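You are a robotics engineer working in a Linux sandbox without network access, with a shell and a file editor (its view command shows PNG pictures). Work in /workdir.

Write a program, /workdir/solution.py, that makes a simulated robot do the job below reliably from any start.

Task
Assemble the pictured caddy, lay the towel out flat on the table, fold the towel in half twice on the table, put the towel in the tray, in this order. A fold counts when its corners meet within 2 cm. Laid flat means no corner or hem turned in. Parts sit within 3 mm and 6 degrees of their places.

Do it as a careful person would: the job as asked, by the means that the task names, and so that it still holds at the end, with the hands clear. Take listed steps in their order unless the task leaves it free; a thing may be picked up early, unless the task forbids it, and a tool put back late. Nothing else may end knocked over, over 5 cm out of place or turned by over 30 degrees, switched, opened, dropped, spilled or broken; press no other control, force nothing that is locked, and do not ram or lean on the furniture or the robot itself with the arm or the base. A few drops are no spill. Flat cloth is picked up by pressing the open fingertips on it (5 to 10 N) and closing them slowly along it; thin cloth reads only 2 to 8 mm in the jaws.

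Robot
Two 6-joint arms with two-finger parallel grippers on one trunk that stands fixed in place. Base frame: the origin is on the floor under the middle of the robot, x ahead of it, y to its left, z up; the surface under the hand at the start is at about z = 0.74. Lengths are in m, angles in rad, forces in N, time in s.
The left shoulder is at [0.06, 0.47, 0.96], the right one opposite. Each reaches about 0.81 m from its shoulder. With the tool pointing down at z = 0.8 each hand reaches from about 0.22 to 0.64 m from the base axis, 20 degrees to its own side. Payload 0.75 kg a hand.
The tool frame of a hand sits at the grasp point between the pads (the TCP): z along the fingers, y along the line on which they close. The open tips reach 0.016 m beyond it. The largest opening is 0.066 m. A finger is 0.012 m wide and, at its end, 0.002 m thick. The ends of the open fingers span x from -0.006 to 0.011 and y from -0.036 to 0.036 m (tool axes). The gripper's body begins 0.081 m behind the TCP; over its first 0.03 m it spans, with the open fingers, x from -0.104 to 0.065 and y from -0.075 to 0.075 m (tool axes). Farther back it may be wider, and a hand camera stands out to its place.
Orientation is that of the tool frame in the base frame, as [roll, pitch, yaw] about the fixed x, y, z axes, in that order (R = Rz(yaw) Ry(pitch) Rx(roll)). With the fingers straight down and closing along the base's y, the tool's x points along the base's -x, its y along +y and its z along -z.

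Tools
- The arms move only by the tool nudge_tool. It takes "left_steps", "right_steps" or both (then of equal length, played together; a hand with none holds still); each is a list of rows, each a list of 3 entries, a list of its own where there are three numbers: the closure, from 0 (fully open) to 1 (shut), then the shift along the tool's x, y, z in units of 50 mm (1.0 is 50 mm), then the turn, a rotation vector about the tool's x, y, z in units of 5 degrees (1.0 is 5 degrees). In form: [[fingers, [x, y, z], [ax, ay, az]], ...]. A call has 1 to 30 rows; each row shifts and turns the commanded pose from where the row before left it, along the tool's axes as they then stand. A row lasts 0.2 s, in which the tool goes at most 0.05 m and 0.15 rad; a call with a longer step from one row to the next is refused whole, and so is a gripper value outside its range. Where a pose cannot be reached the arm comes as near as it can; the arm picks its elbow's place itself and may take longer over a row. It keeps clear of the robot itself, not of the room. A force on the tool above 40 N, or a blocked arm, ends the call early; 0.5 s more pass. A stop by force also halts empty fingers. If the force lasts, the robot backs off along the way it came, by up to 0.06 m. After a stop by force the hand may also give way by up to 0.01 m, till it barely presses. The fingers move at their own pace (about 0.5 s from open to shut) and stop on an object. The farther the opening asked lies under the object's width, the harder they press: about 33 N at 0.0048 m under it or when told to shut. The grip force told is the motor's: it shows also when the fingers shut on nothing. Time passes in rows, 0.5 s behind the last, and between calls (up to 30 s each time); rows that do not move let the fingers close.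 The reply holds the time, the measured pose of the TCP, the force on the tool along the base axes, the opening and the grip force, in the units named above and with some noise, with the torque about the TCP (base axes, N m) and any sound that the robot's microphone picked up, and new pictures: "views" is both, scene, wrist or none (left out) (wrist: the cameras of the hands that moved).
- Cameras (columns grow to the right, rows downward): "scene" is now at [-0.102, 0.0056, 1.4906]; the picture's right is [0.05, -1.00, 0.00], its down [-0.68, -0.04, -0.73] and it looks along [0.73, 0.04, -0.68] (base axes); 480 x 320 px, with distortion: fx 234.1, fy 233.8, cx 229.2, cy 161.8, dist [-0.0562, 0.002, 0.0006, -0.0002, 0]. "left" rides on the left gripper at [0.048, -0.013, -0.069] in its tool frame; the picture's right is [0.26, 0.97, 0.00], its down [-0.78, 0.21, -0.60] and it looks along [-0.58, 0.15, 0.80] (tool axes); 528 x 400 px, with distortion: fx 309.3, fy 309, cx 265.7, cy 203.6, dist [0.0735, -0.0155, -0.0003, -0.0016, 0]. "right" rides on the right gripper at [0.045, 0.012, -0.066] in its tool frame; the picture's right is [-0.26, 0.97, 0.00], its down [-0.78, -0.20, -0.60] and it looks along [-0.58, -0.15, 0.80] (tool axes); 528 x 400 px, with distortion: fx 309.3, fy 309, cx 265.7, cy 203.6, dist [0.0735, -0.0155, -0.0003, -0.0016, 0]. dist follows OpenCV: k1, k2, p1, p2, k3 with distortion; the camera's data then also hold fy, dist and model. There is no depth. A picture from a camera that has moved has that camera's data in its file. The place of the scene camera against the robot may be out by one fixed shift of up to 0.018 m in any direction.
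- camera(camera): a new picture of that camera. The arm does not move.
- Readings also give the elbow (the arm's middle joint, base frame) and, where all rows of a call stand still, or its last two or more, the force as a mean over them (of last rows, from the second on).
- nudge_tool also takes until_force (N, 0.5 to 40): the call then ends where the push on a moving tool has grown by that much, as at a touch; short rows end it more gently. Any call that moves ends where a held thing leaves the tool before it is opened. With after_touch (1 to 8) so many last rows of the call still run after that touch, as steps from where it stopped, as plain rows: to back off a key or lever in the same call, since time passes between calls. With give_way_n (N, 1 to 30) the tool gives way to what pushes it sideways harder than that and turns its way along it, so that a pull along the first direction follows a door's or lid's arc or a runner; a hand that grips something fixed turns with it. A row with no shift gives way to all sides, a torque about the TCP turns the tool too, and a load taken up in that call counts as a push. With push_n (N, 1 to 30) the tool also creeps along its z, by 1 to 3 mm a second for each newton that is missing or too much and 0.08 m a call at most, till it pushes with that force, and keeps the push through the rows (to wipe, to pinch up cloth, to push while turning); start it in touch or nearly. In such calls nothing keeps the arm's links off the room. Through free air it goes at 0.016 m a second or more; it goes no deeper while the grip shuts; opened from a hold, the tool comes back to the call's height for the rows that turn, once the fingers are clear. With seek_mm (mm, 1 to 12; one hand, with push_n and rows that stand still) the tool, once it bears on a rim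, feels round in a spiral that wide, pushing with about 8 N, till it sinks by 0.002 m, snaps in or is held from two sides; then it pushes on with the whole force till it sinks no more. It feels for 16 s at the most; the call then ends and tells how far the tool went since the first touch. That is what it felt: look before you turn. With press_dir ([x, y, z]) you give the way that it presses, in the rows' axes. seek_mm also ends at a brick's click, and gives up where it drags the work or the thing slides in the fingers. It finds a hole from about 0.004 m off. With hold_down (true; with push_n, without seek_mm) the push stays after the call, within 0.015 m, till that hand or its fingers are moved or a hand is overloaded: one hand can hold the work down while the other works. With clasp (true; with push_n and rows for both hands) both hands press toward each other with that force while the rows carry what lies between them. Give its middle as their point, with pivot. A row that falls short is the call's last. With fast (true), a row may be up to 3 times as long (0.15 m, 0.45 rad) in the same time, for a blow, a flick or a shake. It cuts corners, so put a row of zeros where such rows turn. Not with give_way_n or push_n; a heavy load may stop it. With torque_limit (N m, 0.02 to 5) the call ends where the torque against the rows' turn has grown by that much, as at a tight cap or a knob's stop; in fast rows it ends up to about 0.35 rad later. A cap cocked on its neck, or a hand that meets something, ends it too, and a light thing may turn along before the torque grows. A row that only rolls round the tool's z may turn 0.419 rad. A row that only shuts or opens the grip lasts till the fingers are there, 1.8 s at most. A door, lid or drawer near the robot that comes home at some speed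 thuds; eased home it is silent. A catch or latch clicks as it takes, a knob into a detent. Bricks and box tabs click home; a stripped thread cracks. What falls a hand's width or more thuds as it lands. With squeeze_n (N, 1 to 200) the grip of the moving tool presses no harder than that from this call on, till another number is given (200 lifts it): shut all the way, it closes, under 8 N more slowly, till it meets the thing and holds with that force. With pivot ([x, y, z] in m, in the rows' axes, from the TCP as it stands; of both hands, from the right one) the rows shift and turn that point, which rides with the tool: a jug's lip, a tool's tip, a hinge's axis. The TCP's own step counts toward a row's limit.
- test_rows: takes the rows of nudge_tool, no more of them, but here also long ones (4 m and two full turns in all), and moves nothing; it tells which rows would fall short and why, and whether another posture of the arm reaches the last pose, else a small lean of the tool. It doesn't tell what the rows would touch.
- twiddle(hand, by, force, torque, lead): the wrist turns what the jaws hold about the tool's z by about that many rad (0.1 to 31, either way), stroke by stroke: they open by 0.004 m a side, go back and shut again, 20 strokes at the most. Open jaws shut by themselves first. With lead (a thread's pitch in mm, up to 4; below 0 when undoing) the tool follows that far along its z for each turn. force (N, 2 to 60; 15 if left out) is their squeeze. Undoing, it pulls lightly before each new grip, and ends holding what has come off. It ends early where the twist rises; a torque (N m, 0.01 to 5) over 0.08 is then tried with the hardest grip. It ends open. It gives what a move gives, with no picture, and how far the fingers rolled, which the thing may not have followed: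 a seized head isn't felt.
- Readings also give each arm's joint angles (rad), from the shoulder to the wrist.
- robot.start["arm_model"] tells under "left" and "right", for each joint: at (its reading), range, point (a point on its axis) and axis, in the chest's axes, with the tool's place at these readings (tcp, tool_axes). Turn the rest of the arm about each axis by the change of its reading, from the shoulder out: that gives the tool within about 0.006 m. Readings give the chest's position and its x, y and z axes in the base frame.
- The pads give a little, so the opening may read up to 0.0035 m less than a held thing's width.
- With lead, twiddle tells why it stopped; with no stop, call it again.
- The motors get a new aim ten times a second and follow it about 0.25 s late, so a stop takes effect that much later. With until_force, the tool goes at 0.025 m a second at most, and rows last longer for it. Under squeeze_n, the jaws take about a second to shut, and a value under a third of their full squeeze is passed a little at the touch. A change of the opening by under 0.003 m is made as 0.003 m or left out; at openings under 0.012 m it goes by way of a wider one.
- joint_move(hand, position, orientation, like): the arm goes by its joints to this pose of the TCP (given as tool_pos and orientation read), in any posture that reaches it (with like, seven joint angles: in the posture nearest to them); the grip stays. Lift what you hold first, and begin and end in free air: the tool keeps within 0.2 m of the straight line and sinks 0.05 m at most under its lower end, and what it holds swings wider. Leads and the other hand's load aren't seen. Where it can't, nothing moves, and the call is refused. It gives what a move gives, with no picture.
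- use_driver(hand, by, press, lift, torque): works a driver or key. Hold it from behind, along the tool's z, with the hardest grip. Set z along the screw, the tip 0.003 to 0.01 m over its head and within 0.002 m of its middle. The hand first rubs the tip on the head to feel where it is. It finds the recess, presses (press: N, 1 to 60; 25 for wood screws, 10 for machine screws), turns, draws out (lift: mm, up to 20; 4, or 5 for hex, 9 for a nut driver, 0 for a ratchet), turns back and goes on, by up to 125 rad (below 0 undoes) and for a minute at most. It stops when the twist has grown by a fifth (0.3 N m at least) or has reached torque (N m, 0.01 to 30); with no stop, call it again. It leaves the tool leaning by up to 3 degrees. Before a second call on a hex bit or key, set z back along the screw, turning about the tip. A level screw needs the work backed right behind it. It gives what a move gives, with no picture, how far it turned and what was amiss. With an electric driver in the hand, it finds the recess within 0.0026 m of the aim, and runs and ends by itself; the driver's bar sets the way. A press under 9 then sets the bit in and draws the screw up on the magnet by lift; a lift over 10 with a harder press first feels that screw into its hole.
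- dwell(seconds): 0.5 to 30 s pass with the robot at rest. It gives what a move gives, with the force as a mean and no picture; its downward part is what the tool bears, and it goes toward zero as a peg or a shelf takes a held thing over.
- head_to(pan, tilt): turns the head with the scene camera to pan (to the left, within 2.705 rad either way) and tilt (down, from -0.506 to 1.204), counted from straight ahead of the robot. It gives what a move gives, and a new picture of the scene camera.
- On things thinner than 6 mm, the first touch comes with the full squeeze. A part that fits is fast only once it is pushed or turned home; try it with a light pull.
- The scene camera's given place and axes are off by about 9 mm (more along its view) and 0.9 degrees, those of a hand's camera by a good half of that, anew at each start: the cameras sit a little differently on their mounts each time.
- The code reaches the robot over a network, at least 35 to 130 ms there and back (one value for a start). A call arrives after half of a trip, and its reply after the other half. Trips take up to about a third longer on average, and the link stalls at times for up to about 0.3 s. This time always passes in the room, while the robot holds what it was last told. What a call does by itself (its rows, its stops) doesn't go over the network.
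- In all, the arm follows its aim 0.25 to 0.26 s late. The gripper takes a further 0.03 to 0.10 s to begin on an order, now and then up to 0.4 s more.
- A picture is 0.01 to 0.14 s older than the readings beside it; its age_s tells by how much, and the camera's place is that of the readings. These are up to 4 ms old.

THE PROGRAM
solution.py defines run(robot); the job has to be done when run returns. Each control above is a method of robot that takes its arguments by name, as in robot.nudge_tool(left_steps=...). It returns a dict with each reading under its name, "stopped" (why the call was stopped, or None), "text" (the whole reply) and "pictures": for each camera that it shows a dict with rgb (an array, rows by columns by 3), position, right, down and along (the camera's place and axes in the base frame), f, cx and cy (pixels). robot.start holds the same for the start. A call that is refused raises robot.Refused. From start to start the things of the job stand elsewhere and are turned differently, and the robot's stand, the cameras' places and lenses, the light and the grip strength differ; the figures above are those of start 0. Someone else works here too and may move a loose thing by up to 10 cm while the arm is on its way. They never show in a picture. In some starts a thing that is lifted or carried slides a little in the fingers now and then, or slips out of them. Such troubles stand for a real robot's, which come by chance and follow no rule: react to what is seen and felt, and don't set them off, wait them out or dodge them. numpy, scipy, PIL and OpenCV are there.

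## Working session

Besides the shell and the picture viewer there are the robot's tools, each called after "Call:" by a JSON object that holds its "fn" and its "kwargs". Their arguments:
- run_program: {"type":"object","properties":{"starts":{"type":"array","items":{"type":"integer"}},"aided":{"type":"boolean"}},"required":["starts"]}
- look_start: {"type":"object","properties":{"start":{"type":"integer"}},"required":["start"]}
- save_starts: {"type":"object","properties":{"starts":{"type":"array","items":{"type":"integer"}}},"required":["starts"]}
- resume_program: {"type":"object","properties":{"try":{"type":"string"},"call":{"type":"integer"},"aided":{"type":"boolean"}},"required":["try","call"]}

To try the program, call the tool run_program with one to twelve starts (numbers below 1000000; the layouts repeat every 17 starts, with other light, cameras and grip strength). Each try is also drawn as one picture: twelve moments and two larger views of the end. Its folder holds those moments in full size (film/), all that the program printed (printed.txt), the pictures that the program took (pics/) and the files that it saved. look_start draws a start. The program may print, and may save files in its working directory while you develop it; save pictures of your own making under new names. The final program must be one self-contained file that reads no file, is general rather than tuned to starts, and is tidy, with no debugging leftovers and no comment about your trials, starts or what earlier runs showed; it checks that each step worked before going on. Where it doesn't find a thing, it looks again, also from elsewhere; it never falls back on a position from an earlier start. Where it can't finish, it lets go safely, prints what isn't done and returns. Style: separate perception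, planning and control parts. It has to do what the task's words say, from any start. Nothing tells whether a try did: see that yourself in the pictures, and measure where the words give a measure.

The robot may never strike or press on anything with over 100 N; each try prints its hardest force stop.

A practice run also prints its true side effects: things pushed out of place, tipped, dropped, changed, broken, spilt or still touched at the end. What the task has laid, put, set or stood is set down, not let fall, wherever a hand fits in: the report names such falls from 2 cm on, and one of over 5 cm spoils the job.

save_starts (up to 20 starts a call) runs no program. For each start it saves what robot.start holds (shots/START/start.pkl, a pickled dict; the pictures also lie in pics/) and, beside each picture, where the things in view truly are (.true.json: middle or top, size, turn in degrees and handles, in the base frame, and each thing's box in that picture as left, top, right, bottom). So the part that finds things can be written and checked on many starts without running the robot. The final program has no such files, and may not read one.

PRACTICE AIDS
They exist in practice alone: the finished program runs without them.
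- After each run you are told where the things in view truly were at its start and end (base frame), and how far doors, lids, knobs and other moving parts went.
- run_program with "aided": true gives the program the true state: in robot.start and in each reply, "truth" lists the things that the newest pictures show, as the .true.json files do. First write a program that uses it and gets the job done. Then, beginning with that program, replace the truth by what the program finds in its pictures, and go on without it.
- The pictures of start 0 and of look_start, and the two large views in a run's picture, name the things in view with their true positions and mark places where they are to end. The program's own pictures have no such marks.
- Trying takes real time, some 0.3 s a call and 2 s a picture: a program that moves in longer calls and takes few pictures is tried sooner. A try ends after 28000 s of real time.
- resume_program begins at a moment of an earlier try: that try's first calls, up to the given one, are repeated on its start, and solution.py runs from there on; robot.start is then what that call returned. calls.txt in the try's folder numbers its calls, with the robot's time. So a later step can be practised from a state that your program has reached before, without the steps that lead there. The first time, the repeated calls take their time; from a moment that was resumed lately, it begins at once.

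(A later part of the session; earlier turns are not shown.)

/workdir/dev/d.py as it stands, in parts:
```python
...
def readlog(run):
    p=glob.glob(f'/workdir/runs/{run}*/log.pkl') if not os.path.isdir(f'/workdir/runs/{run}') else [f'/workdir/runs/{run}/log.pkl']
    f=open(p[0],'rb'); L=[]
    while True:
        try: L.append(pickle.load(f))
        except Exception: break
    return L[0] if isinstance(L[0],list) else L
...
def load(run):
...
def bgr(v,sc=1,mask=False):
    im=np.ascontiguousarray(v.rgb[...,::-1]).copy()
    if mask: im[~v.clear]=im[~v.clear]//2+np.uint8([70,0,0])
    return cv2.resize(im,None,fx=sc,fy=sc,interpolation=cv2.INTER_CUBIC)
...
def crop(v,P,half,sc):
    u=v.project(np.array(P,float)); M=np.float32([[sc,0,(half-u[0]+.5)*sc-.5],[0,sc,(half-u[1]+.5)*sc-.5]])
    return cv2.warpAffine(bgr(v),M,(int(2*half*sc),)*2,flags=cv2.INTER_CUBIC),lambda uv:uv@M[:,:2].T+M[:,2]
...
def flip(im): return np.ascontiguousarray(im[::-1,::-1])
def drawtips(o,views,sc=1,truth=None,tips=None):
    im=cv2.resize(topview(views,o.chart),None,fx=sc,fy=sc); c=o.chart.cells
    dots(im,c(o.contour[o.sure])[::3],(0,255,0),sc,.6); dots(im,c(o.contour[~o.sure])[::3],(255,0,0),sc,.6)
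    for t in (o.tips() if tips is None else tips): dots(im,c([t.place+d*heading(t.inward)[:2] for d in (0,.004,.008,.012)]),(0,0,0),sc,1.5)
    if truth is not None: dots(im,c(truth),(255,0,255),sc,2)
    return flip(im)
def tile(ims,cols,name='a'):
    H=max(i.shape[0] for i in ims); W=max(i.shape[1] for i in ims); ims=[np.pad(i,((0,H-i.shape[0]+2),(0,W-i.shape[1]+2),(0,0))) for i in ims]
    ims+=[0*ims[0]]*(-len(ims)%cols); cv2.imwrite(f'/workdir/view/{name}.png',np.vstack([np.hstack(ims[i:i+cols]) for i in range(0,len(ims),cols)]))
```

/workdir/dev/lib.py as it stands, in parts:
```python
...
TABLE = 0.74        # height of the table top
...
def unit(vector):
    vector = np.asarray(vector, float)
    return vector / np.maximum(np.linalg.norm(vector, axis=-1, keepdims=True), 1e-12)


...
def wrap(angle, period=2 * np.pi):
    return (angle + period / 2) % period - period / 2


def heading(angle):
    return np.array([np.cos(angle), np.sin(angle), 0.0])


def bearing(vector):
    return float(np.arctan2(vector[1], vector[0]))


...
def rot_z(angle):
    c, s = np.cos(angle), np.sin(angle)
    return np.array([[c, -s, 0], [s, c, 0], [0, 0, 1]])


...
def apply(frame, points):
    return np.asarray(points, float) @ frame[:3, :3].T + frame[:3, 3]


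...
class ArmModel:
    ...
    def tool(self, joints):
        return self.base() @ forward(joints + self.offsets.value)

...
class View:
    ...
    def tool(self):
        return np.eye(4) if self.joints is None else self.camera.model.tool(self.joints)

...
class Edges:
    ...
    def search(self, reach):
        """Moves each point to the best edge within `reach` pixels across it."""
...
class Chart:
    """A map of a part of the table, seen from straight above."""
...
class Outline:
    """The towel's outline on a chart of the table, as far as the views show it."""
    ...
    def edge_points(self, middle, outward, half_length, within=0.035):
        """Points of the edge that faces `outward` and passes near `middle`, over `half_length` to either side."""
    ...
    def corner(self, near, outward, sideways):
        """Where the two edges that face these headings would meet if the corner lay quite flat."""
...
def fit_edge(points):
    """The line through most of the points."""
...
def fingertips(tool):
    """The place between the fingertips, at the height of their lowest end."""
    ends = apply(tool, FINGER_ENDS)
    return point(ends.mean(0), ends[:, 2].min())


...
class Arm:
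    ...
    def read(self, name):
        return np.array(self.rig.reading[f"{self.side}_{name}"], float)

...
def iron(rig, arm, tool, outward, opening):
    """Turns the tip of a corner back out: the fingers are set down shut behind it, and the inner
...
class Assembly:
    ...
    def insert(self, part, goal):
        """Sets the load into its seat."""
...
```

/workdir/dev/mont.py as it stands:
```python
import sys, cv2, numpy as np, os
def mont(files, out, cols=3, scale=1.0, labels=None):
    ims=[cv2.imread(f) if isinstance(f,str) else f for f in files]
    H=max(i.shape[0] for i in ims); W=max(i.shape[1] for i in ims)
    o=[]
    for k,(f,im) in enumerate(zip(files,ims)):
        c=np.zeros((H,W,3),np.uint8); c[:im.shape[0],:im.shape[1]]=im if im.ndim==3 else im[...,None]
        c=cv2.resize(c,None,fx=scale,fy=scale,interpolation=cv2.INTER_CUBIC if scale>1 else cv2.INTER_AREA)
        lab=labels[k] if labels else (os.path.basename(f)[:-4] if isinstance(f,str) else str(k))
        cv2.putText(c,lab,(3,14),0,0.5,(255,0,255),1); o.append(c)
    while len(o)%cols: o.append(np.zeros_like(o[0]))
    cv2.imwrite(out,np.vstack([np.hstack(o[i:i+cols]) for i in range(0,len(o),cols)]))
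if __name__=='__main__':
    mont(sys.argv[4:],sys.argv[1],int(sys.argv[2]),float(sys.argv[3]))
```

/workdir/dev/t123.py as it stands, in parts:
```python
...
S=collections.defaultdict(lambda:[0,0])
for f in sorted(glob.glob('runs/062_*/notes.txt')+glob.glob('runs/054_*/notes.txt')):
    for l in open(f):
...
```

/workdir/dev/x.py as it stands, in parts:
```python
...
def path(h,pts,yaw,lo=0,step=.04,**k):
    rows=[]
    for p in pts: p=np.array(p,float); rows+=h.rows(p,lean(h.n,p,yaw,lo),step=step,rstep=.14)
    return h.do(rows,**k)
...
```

```bash
cd /workdir; (awk '/DONE turn_strip/{p++} p==2{print} /does not lie/{exit}' runs/062_start26/notes.txt; echo; awk '/DONE turn_strip/{p++} p==1{print} /does not lie/{exit}' runs/062_start8/notes.txt; echo;  awk '/DONE turn_strip/{p++} p==1{print} /DONE fold_strip/{exit}' runs/062_start22/notes.txt) | grep -vE 'began|hem |tips |closeup|left_out|pinch' | uniq | cut -c1-150 | sed 's/, /,/g; s/ top .*//; s/survey //'; python3 - <<'E'
import sys; sys.path.insert(0,'dev')
from d import *
for run,a,b in (('062_start26',432,442),('062_start8',280,290)):
    rig,V,T=load(run); L=readlog(run)
    for j in range(a,b):
        n,k,r=L[j]; rig.reading.update(r); t=[t for t in r.get('truth',[]) if t['name']=='towel']
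        print(run,j,n,(rig.left.tips*1e3).round(),(rig.right.tips*1e3).round(),(apply(rig.w.toMine,t[0]['own_corners'])*1e3).round().astype(int).tolist() if t else '')
    vs=[v for v in V['left']+V['right'] if a+1<=v.call<b]; vs.sort(key=lambda v:v.call)
    globals().setdefault('ims',[]).extend(flip(bgr(v,.75)) for v in vs[:2]+vs[-2:])
tile(ims,4)
E
```

```text
DONE turn_strip # 395 t 996 {'10': [6,8],'32': [4,5]} 0.51
  strip [[41,185],[57,11],[526,56],[516,226]]
  before wipe # 409 t 1016 [[767,107,1],[764,102,6],[312,71,11],[310,70,1]] open 0.49
  before wipe # 421 t 1032 [[766,106,1],[763,101,6],[310,65,23],[306,72,10]] open 0.49
  far # 435 [[526,256],[519,86]] guess [[510,237],[511,67]] true [[518,89],[510,83],[424,66],[323,224]]
  far # 437 [[508,261],[518,91]] guess [[510,222],[511,52]] true [[517,92],[510,85],[423,49],[318,205]]
RETRY # 441 the towel's far side did not come within reach <- _advance fold_strip fold
# 447 t 1096 [[478,84,1],[472,76,6],[449,16,3],[314,176,20]] open 0.3
  sheet [174,189,230,207] yaw -2 flaw 29 blunt [1,1,4,2] ang [100,101,91,84] area 0.28
DONE fold_strip # 447 t 1096 {'10': [10,11],'20': [74,74],'21': [64,64]} 0.3
RETRY # 447 the towel does not lie as it should <- put_towel_away fold_twice _advance

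DONE turn_strip # 270 t 687 {'10': [6,6],'32': [6,7]} 0.5
  strip [[37,187],[52,20],[522,64],[510,234]]
  far # 283 [[539,232],[534,64]] guess [[520,224],[520,56]] true [[536,66],[530,66],[433,82],[432,71]]
  far # 285 [[521,235],[533,67]] guess [[520,209],[520,41]] true [[535,68],[529,68],[433,68],[432,57]]
RETRY # 289 the towel's far side did not come within reach <- _advance fold_strip fold
# 296 t 750 [[492,54,1],[486,53,3],[478,23,1],[463,11,1]] open 0.28
  sheet [172,236,213,200] yaw 7 flaw 23 blunt [3,3,7,4] ang [108,94,115,94] area 0.28
DONE fold_strip # 296 t 750 {'10': [6,6],'20': [34,34],'21': [31,31],'30': [52,52],'31': [48,48],'32': [19,19]} 0.28
RETRY # 296 the towel does not lie as it should <- put_towel_away fold_twice _advance

DONE turn_strip # 271 t 682 {'10': [6,6],'32': [4,4]} 0.48
  strip [[19,260],[26,98],[479,93],[458,245]]
  far # 286 [[585,191],[585,24]] guess [[563,197],[564,30]] true [[578,26],[579,32],[484,42],[482,40]]
  before wipe # 288 t 714 [[587,22,6],[590,27,5],[559,34,31],[559,39,12]] open 0.26
# 294 t 727 [[588,20,5],[591,25,4],[590,26,9],[570,38,17]] open 0.27
  sheet [178,245,167,239] yaw -3 flaw 6 blunt [5,5,4,9] ang [97,95,103,82] area 0.27
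DONE fold_strip # 294 t 727 {'10': [6,6],'20': [6,7],'21': [1,5],'30': [25,28],'31': [25,28],'32': [23,25]} 0.27
062_start26 432 camera [ 347.  246. 1315.] [ 195. -565. 1146.] [[763, 106, 741], [756, 98, 745], [310, 64, 761], [307, 72, 749]]
062_start26 433 nudge_tool [258. 220. 862.] [255.  96. 860.] [[679, 97, 741], [672, 90, 745], [254, 65, 874], [237, 170, 745]]
062_start26 434 nudge_tool [390. 219. 813.] [391.  97. 820.] [[518, 89, 741], [510, 83, 745], [386, 65, 833], [315, 225, 755]]
062_start26 435 nudge_tool [428. 220. 780.] [427.  98. 788.] [[518, 89, 741], [510, 83, 745], [424, 66, 801], [323, 224, 758]]
062_start26 436 nudge_tool [391. 204. 817.] [391.  82. 820.] [[517, 92, 741], [510, 85, 745], [387, 50, 832], [306, 208, 753]]
062_start26 437 nudge_tool [427. 205. 782.] [427.  81. 786.] [[517, 92, 741], [510, 85, 745], [423, 49, 799], [318, 205, 759]]
062_start26 438 nudge_tool [395. 189. 818.] [395.  66. 818.] [[503, 90, 741], [497, 83, 745], [390, 35, 830], [301, 188, 756]]
062_start26 439 nudge_tool [427. 191. 784.] [427.  68. 787.] [[503, 90, 741], [497, 83, 745], [424, 36, 800], [316, 187, 759]]
062_start26 440 nudge_tool [392. 179. 820.] [392.  58. 817.] [[478, 84, 741], [471, 76, 745], [388, 26, 829], [290, 177, 761]]
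062_start26 441 nudge_tool [427. 180. 781.] [428.  58. 782.] [[478, 84, 741], [472, 76, 745], [424, 26, 794], [313, 176, 760]]
062_start8 280 camera [289. 524. 860.] [312.  18. 857.] [[765, 98, 743], [759, 98, 745], [306, 78, 768], [306, 67, 766]]
062_start8 281 nudge_tool [268. 210. 862.] [262.  89. 854.] [[684, 75, 743], [677, 75, 745], [263, 79, 875], [262, 68, 872]]
062_start8 282 nudge_tool [404. 212. 816.] [397.  92. 812.] [[536, 66, 743], [530, 66, 745], [398, 82, 833], [397, 71, 829]]
062_start8 283 nudge_tool [437. 212. 782.] [432.  91. 774.] [[536, 66, 743], [530, 66, 745], [433, 82, 795], [432, 71, 792]]
062_start8 284 nudge_tool [404. 194. 816.] [395.  78. 814.] [[535, 68, 743], [528, 68, 745], [395, 69, 835], [394, 58, 831]]
062_start8 285 nudge_tool [439. 197. 780.] [432.  77. 779.] [[535, 68, 743], [529, 68, 745], [433, 68, 800], [432, 57, 797]]
062_start8 286 nudge_tool [398. 184. 817.] [399.  62. 812.] [[515, 63, 743], [509, 63, 745], [399, 53, 833], [398, 42, 830]]
062_start8 287 nudge_tool [436. 184. 781.] [433.  63. 780.] [[515, 63, 743], [509, 63, 745], [433, 54, 801], [432, 43, 798]]
062_start8 288 nudge_tool [401. 169. 817.] [397.  49. 814.] [[492, 54, 743], [486, 53, 745], [397, 40, 835], [396, 28, 831]]
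062_start8 289 nudge_tool [436. 168. 782.] [434.  46. 779.] [[492, 54, 743], [486, 53, 745], [434, 38, 800], [433, 27, 797]]
```

View /workdir/view/a.png

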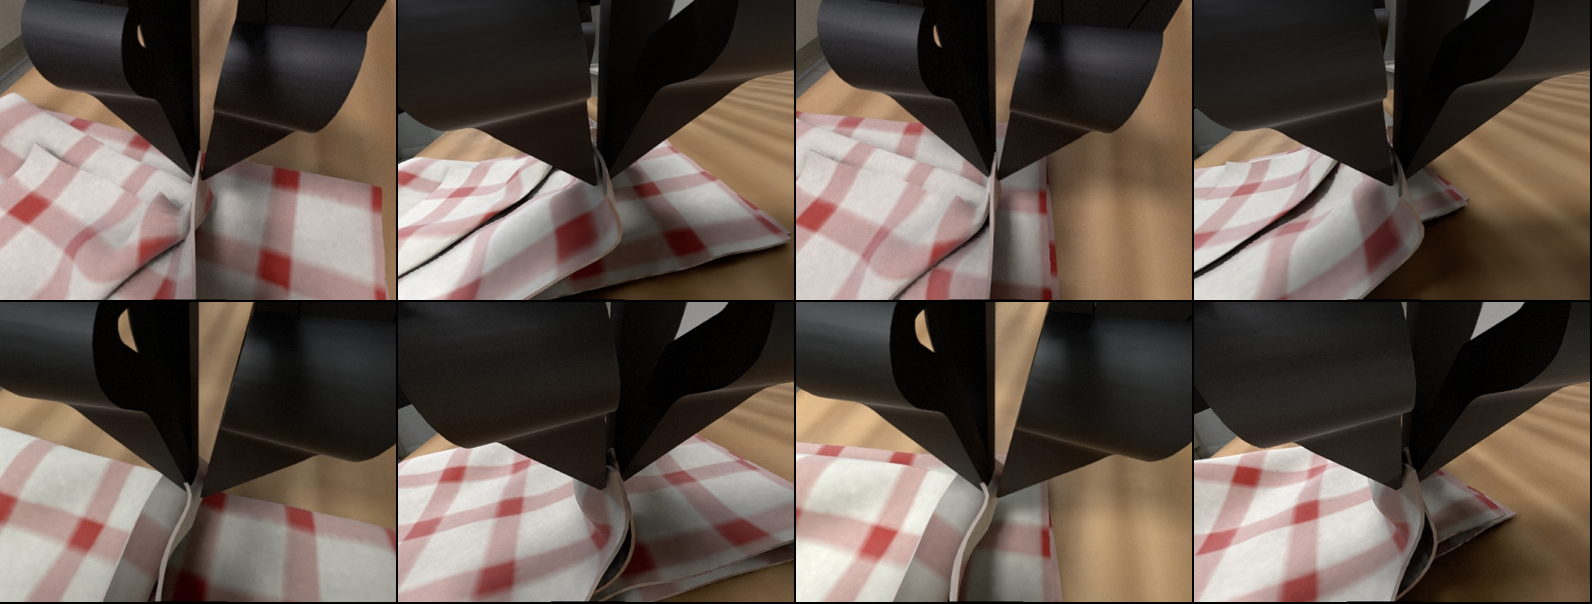

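```bash
cd /workdir; for s in 3 16 22 26; do echo == $s; awk '/DONE turn_packet/{p++} p==1{print} /^TRAY #/{exit}' runs/062_start$s/notes.txt | grep -E 'survey|wipe|tips|pinch|left_out|^tray' | uniq | cut -c1-130 | sed 's/, /,/g; s/ top .*//; s/survey //; s/open.*//' | tail -n +2; done; cat > dev/t124.py <<'E'
from d import *
import re
ims=[]
for s in sys.argv[2].split(','):
    run=f'{sys.argv[1]}_start{s}'; rig,V,T=load(run); txt=open(f'/workdir/runs/{run}/notes.txt').read()
    a=int(re.search(r'DONE turn_packet # (\d+)',txt)[1]); b=int(re.search(r'TRAY # (\d+)',txt)[1]); c=int(re.search(r'closeup # (\d+) tray',txt)[1])
    pin=[(int(m[1]),m[2]) for m in re.finditer(r'pinch # (\d+) (.)',txt) if a<int(m[1])<b]
    for side in 'lr':
        n=max(n for n,x in pin if x==side); v=max([v for v in V['left' if side=='l' else 'right'] if v.call<=n],key=lambda v:v.call)
        ims.append(flip(crop(v,fingertips(v.tool()),150,1)[0]))
    w=int([m for m in re.findall(r'before wipe # (\d+)',txt) if int(m)<b][-1])
    for n in (w+1,b):
        v=max([v for v in V['scene'] if v.call<=n],key=lambda v:v.call); C=apply(rig.w.toMine,v.truth['towel']['own_corners']).mean(0)+[.1,-.1,0]
        ims.append(crop(v,C,50,3)[0])
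    v=max([v for v in V['right'] if v.call<=c],key=lambda v:v.call); ims.append(flip(bgr(v,.75)))
tile(ims,5)
E
python3 dev/t124.py 062 3,16,22,26
```

```text
== 3
# 233 t 597 [[317,302,6],[309,296,4],[312,301,3],[306,296,1]] 
  pinch # 244 l [40,-6] at [529,190] ax 103 lean 6 w 0.0028 c 0 [-227,92,-4] []
  pinch # 245 r [40,-6] at [345,146] ax 129 lean 32 w 0.0021 c 1 [-47,140,-4] []
  left_out # 246 True
  left_out # 247 False
  before wipe # 248 t 620 [[294,301,7],[286,293,5],[287,297,4],[284,294,1]] 
   tips [[521,209,11]]
  pinch # 259 l [40,-6] at [520,194] ax 103 lean 6 w 0.0028 c 0 [-221,86,-4] []
  left_out # 260 False
  before wipe # 262 t 646 [[314,70,12],[307,70,8],[308,76,7],[307,77,5]] 
   tips [[524,-39,25],[341,-77,18]]
tray # 268 t 658 [[319,70,14],[308,71,9],[308,76,8],[307,78,5]] 
== 16
# 183 t 475 [[322,270,7],[315,275,5],[308,268,1],[310,262,1]] 
  pinch # 192 l [40,-6] at [554,172] ax 102 lean 13 w 0.0027 c 0 [-230,71,-8] []
  pinch # 193 r [40,-6] at [366,131] ax 120 lean 35 w 0.0027 c 0 [-46,119,-2] []
  left_out # 194 False
  left_out # 195 False
  before wipe # 197 t 503 [[324,29,11],[321,48,10],[314,46,6],[319,47,5]] 
   tips [[547,-51,21],[364,-95,14]]
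tray # 203 t 516 [[329,4,10],[331,39,12],[319,46,6],[324,48,5]] 
== 22
# 348 t 884 [[313,257,1],[312,251,2],[313,253,4],[332,262,16]] 
  pinch # 359 l [40,-6] at [561,183] ax 110 lean 16 w 0.003 c 3 [-221,57,3] []
  pinch # 360 r [40,-6] at [379,116] ax 119 lean 32 w 0.0038 c 1 [-68,114,-7] []
  left_out # 361 False
  left_out # 362 False
  before wipe # 364 t 914 [[320,30,6],[318,16,6],[321,16,9],[340,23,21]] 
   tips [[549,-53,23],[374,-109,15]]
tray # 370 t 927 [[322,31,6],[321,14,6],[325,12,9],[343,8,21]] 
== 26
# 181 t 479 [[284,282,4],[297,291,11],[279,272,1],[282,282,1]] 
  pinch # 192 l [40,-6] at [523,181] ax 102 lean 6 w 0.0105 c 1 [-221,83,0] []
  pinch # 193 r [40,-6] at [338,144] ax 119 lean 35 w 0.0035 c 2 [-61,115,-10] []
  left_out # 194 False
  left_out # 195 True
  before wipe # 196 t 503 [[278,277,4],[289,281,11],[277,272,1],[277,276,2]] 
   tips [[338,157,11]]
  pinch # 209 r [40,-6] at [339,133] ax 113 lean 35 w 0.0041 c 1 [-50,105,-7] []
  left_out # 210 False
  before wipe # 212 t 532 [[279,22,6],[288,23,12],[283,62,6],[281,19,5]] 
   tips [[512,-44,22],[333,-84,19]]
tray # 218 t 545 [[279,24,6],[287,21,14],[283,62,6],[281,20,5]] 
```

View /workdir/view/a.png

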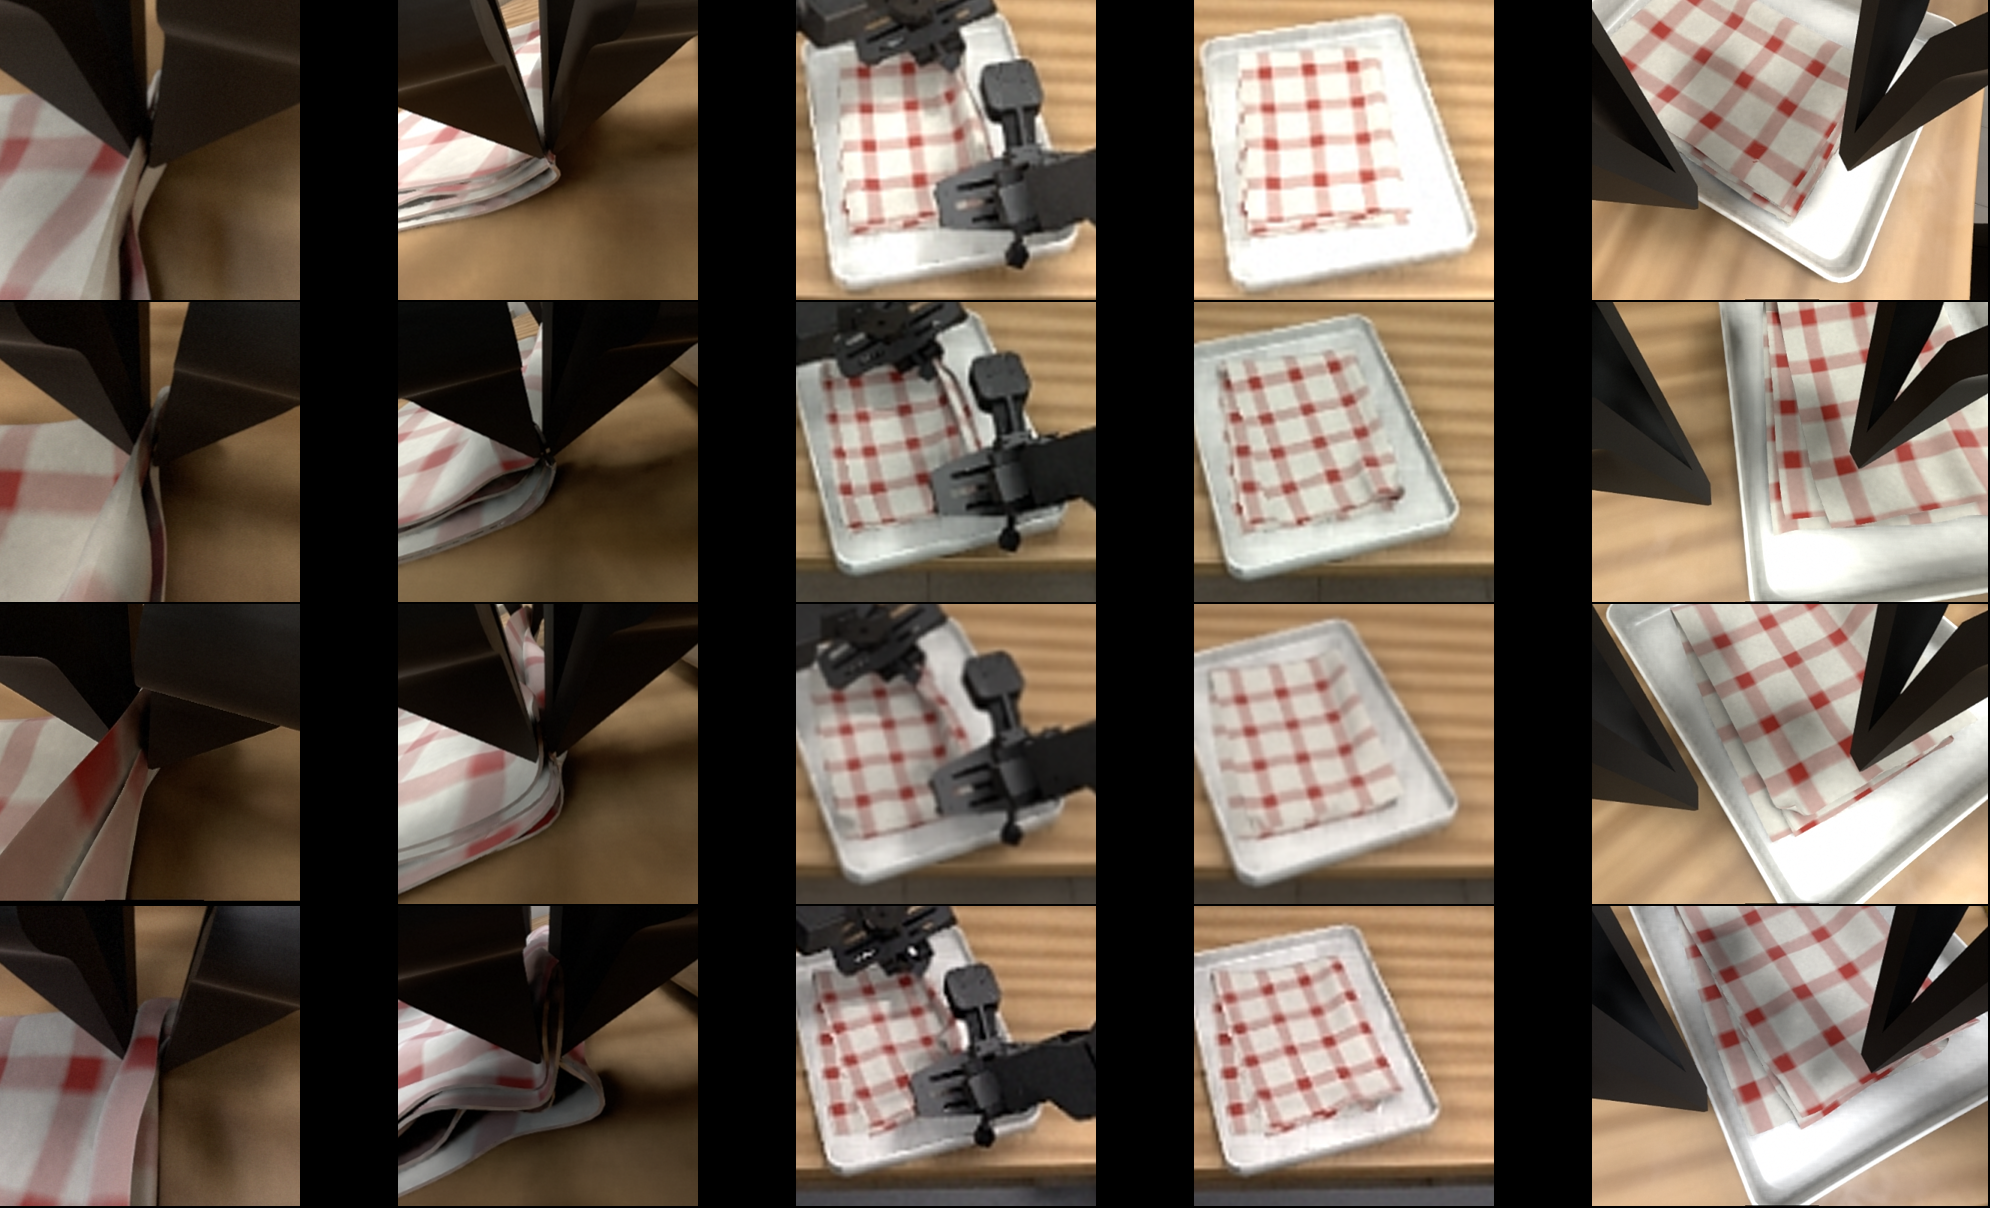

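```bash
cd /workdir; cat > dev/t125.py <<'E'
from d import *
import re
for run in sys.argv[1].split(','):
    rig,V,T=load(run); L=readlog(run); txt=open(f'/workdir/runs/{run}/notes.txt').read()
    a=int(re.search(r'DONE turn_packet # (\d+)',txt)[1]); b=int(re.search(r'TRAY # (\d+)',txt)[1]); last=None; print(run)
    for j in range(a,b+1):
        t=[t for t in L[j][2].get('truth',[]) if t['name']=='towel']; rig.reading.update(L[j][2])
        if t:
            c=np.array(t[0]['own_corners']); 
            if last is None: order=np.argsort(c[:,2])
            c=c[order]; u=(rot_z(-.25)@(c-[0,0,TABLE]).T).T*1e3
            if last is None or abs(u-last).max()>2: print('  ',j,'w',rig.left.width,rig.right.width,'across',u[:,1].round().astype(int).tolist(),'along',(u[:,0]-u[:,0].mean()).round().astype(int).tolist(),'z',u[:,2].round().astype(int).tolist(),'tips',(rot_z(-.25)@rig.right.tips*1e3).round()[1])
            last=u
E
python3 dev/t125.py 062_start3,062_start16,062_start22,062_start26,061_start3
```

```text
062_start3
   225 w 0.0 0.0658 across [206, 209, 205, 209] along [-6, 2, -3, 7] z [1, 3, 4, 6] tips -604.0
   240 w 0.0028 0.0024 across [211, 214, 211, 216] along [-5, -1, -2, 8] z [1, 4, 5, 8] tips 69.0
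   242 w 0.0028 0.0021 across [210, 212, 209, 214] along [-4, -1, -2, 7] z [1, 4, 5, 7] tips 66.0
   255 w 0.0032 0.0021 across [211, 212, 210, 214] along [-4, -2, -2, 8] z [1, 4, 5, 8] tips 68.0
   261 w 0.0021 0.0021 across [-6, -7, -13, -14] along [-1, 0, -3, 4] z [5, 7, 8, 12] tips -159.0
   264 w 0.0143 0.014 across [-5, -7, -12, -16] along [-2, -2, -3, 7] z [5, 8, 9, 14] tips -184.0
062_start16
   175 w 0.0022 0.002 across [178, 184, 189, 184] along [-5, -6, 3, 8] z [1, 1, 5, 7] tips -24.0
   188 w 0.0029 0.0027 across [176, 181, 185, 179] along [-5, -8, 2, 11] z [1, 2, 5, 8] tips 50.0
   190 w 0.0027 0.0027 across [180, 185, 190, 174] along [-3, -6, 3, 6] z [1, 2, 5, 8] tips 47.0
   196 w 0.0025 0.0027 across [-32, -32, -31, -50] along [1, -5, 3, 1] z [5, 6, 10, 11] tips -182.0
   199 w 0.0146 0.0147 across [-32, -33, -42, -75] along [2, -4, 6, -4] z [5, 6, 12, 11] tips -208.0
062_start22
   340 w 0.0019 0.0302 across [168, 163, 164, 168] along [-4, -7, -5, 16] z [1, 2, 4, 16] tips -595.0
   355 w 0.0043 0.0038 across [163, 159, 160, 165] along [-5, -7, -5, 16] z [1, 2, 5, 16] tips 36.0
   363 w 0.003 0.0038 across [-53, -66, -67, -65] along [-2, -8, -5, 15] z [6, 6, 9, 21] tips -198.0
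   366 w 0.0159 0.0159 across [-53, -69, -72, -80] along [-2, -7, -4, 13] z [6, 6, 9, 21] tips -223.0
062_start26
   173 w 0.0019 0.0659 across [202, 194, 202, 208] along [-3, -9, -1, 13] z [1, 1, 4, 11] tips -596.0
   188 w 0.0108 0.0038 across [202, 195, 202, 203] along [-3, -6, -2, 10] z [1, 1, 3, 10] tips 70.0
   190 w 0.0105 0.0035 across [198, 194, 198, 200] along [-3, -4, -2, 10] z [2, 1, 4, 11] tips 69.0
   197 w 0.0105 0.0154 across [204, 201, 205, 205] along [-3, -4, -2, 9] z [2, 1, 4, 11] tips 69.0
   198 w 0.0105 0.0154 across [189, 191, 188, 187] along [-3, -2, -3, 8] z [3, 1, 4, 12] tips 45.0
   205 w 0.0105 0.007 across [189, 191, 185, 184] along [-2, -2, -4, 7] z [3, 1, 4, 11] tips 61.0
   207 w 0.0105 0.0041 across [177, 188, 177, 174] along [-3, -1, -4, 7] z [3, 2, 4, 9] tips 61.0
   211 w 0.0105 0.0041 across [-52, -11, -48, -50] along [-5, 8, -6, 3] z [5, 6, 6, 12] tips -164.0
061_start3
   94 w 0.0658 0.0637 across [203, 196, 198, 200] along [0, -4, -6, 10] z [1, 1, 3, 9] tips -603.0
   109 w 0.0032 0.0035 across [204, 197, 198, 204] along [-1, -3, -7, 11] z [1, 1, 3, 6] tips 65.0
   117 w 0.0032 0.0032 across [135, 131, 133, 135] along [-1, -3, -6, 11] z [3, 1, 3, 6] tips 4.0
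   119 w 0.0028 0.0032 across [19, 18, 19, 23] along [-2, -1, -5, 8] z [11, 5, 9, 15] tips -100.0
   121 w 0.0032 0.0032 across [-28, -27, -29, -29] along [-2, -2, -5, 8] z [8, 5, 6, 12] tips -172.0
```

```bash
cd /workdir
python3 dev/t121.py 062 '\[40, -6' | cut -c1-120; python3 - <<'E'
import sys; sys.path.insert(0,'dev')
from d import *
import re,glob
ims=[]
rig,V,T=load('062_start0'); w=rig.w
for n in (219,238):
    v=max([v for v in V['right'] if v.call<=n],key=lambda v:v.call); c=apply(w.toMine,v.truth['towel']['own_corners'])
    P=np.array([.3,.1,TABLE]); o=Outline([v],Chart(P-.12,P+.12,.001),w); ims.append(drawtips(o,[v],1.5,c[:,:2],[])); print(v.call,o.corner(c[0,:2],np.pi,-np.pi/2),c[:2])
for f in sorted(glob.glob('runs/062_*/notes.txt')):
    run=f.split('/')[1]; ms=re.findall(r'EAR # (\d+) c (\d) gap (\S+) true in (\S+) z (\S+) at \[(\S+), (\S+)\]',open(f).read())
    if not ms: continue
    rig,V,T=load(run); w=rig.w; out=[]
    for n,k,gap,tin,z,x,y in ms:
        v=max([v for v in V['left'] if v.call<=int(n)],key=lambda v:v.call); c=apply(w.toMine,v.truth['towel']['own_corners']); k=int(k)
        P=np.array([int(x),int(y)])/1e3; o=Outline([v],Chart(P-.12,P+.12,.001),w); inward=bearing(unit(c[k-1]-c[k])+unit(c[(k+1)%4]-c[k]))
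        try:
            e=[fit_edge(o.edge_points(P+.045*heading(inward+s*np.pi/4)[:2],inward+s*.75*np.pi,.03)) for s in (1,-1)]
            dev=[round(np.degrees(wrap(bearing(l[1])-inward-s*np.pi/4,np.pi))*s) for l,s in zip(e,(1,-1))]
        except Failure: dev=None
        out.append(f'{n}:g{gap}/t{tin}/z{z}/{dev}'.replace(' ',''))
    print(run[9:],' '.join(out))
tile(ims,2)
E
```

```text
16 192 l 0.0027 w 39.6 tilt 0.116 z -0.7  3.9 x 558 550 F [10,-8,11] | w  2.9 tilt 0.269 z  8.5  9.2 x 551 550 F [0,0,0]
16 193 r 0.0027 w 40.5 tilt 0.110 z -1.3  3.2 x 376 356 F [2,8,12] | w  2.7 tilt 0.195 z  1.7  2.2 x 365 363 F [0,0,0]
22 359 l 0.003 w 40.0 tilt 0.103 z -0.0  4.1 x 565 551 F [4,-1,8] | w  4.3 tilt 0.357 z  2.0  3.6 x 549 547 F [0,0,0]
22 360 r 0.0038 w 40.0 tilt 0.109 z -1.1  3.3 x 388 369 F [4,11,13] | w  3.8 tilt 0.240 z  2.0  2.9 x 374 372 F [0,0,0]
26 192 l 0.0105 w 40.2 tilt 0.110 z  0.7  5.2 x 525 517 F [-9,6,11] | w 10.8 tilt 0.360 z  1.6  5.5 x 514 512 F [0,0,0]
26 193 r 0.0035 w 39.4 tilt 0.095 z  2.7  6.4 x 349 330 F [-2,-8,11] | w  3.8 tilt 0.196 z  4.6  5.4 x 337 335 F [0,0,0]
26 209 r 0.0041 w 39.4 tilt 0.081 z  4.0  7.3 x 345 328 F [0,0,10] | w  7.0 tilt 0.188 z  4.2  5.5 x 335 332 F [0,0,0]
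3 244 l 0.0028 w 39.9 tilt 0.111 z -1.7  2.8 x 533 524 F [-12,7,10] | w  2.8 tilt 0.363 z  2.2  3.2 x 524 523 F [0,0,0]
3 245 r 0.0021 w 39.2 tilt 0.083 z -0.2  3.0 x 354 328 F [2,2,9] | w  2.4 tilt 0.244 z -0.4  0.2 x 335 333 F [0,0,0]
3 259 l 0.0028 w 39.5 tilt 0.115 z -1.6  2.9 x 523 514 F [6,-4,12] | w  3.2 tilt 0.367 z  2.8  3.9 x 516 515 F [0,0,0]
218 [0.289 0.104] [[0.29  0.069 0.743]
 [0.29  0.069 0.741]]
235 [0.273 0.074] [[0.276 0.081 0.742]
 [0.284 0.075 0.741]]
0 176:g2/t0/z3/[-2,-1] 177:g1/t-1/z1/[0,2] 178:g1/t0/z1/[1,3] 179:g3/t2/z12/[2,1]
10 62:g5/t4/z1/[-2,-3] 63:g1/t-2/z1/[-2,-1] 64:g3/t3/z1/[1,2] 65:g1/t-1/z1/[0,-4]
16 68:g6/t4/z2/[1,-5] 69:g4/t4/z3/[-4,0] 70:g3/t5/z1/[0,2] 71:g3/t0/z1/[4,-10] 388:g4/t5/z1/[1,-7] 389:g-3/t2/z10/[1,-2] 390:g4/t5/z1/[2,1] 391:g3/t1/z1/[-1,-3]
22 223:g2/t0/z1/[-2,-2] 224:g-2/t2/z9/[-2,1] 225:g2/t4/z8/[2,1] 226:g7/t10/z14/[1,-2]
26 76:g-3/t-2/z7/[-8,1] 77:g7/t6/z11/[-5,6] 78:g1/t2/z3/[2,-1] 79:g2/t5/z23/[15,0] 340:g5/t5/z5/[-4,-1] 341:g13/t16/z21/[5,7] 342:g7/t9/z21/[6,0] 343:g2/t3/z1/[1,0] 344:g3/t4/z4/[1,0]
3 122:g0/t0/z1/[-1,-1] 123:g2/t2/z1/[1,0] 124:g1/t0/z1/[0,0] 125:g2/t0/z3/[-2,1]
8 167:g3/t0/z2/[-7,-1] 168:g14/t18/z20/[0,5] 169:g13/t18/z20/[1,6] 170:g1/t31/z1/None 171:g3/t5/z11/[4,-7] 231:g8/t5/z1/[-14,-1] 232:g13/t21/z19/[0,5] 233:g14/t22/z19/[0,6] 234:g0/t3/z5/[0,-1] 235:g1/t3/z10/[3,-2]
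```

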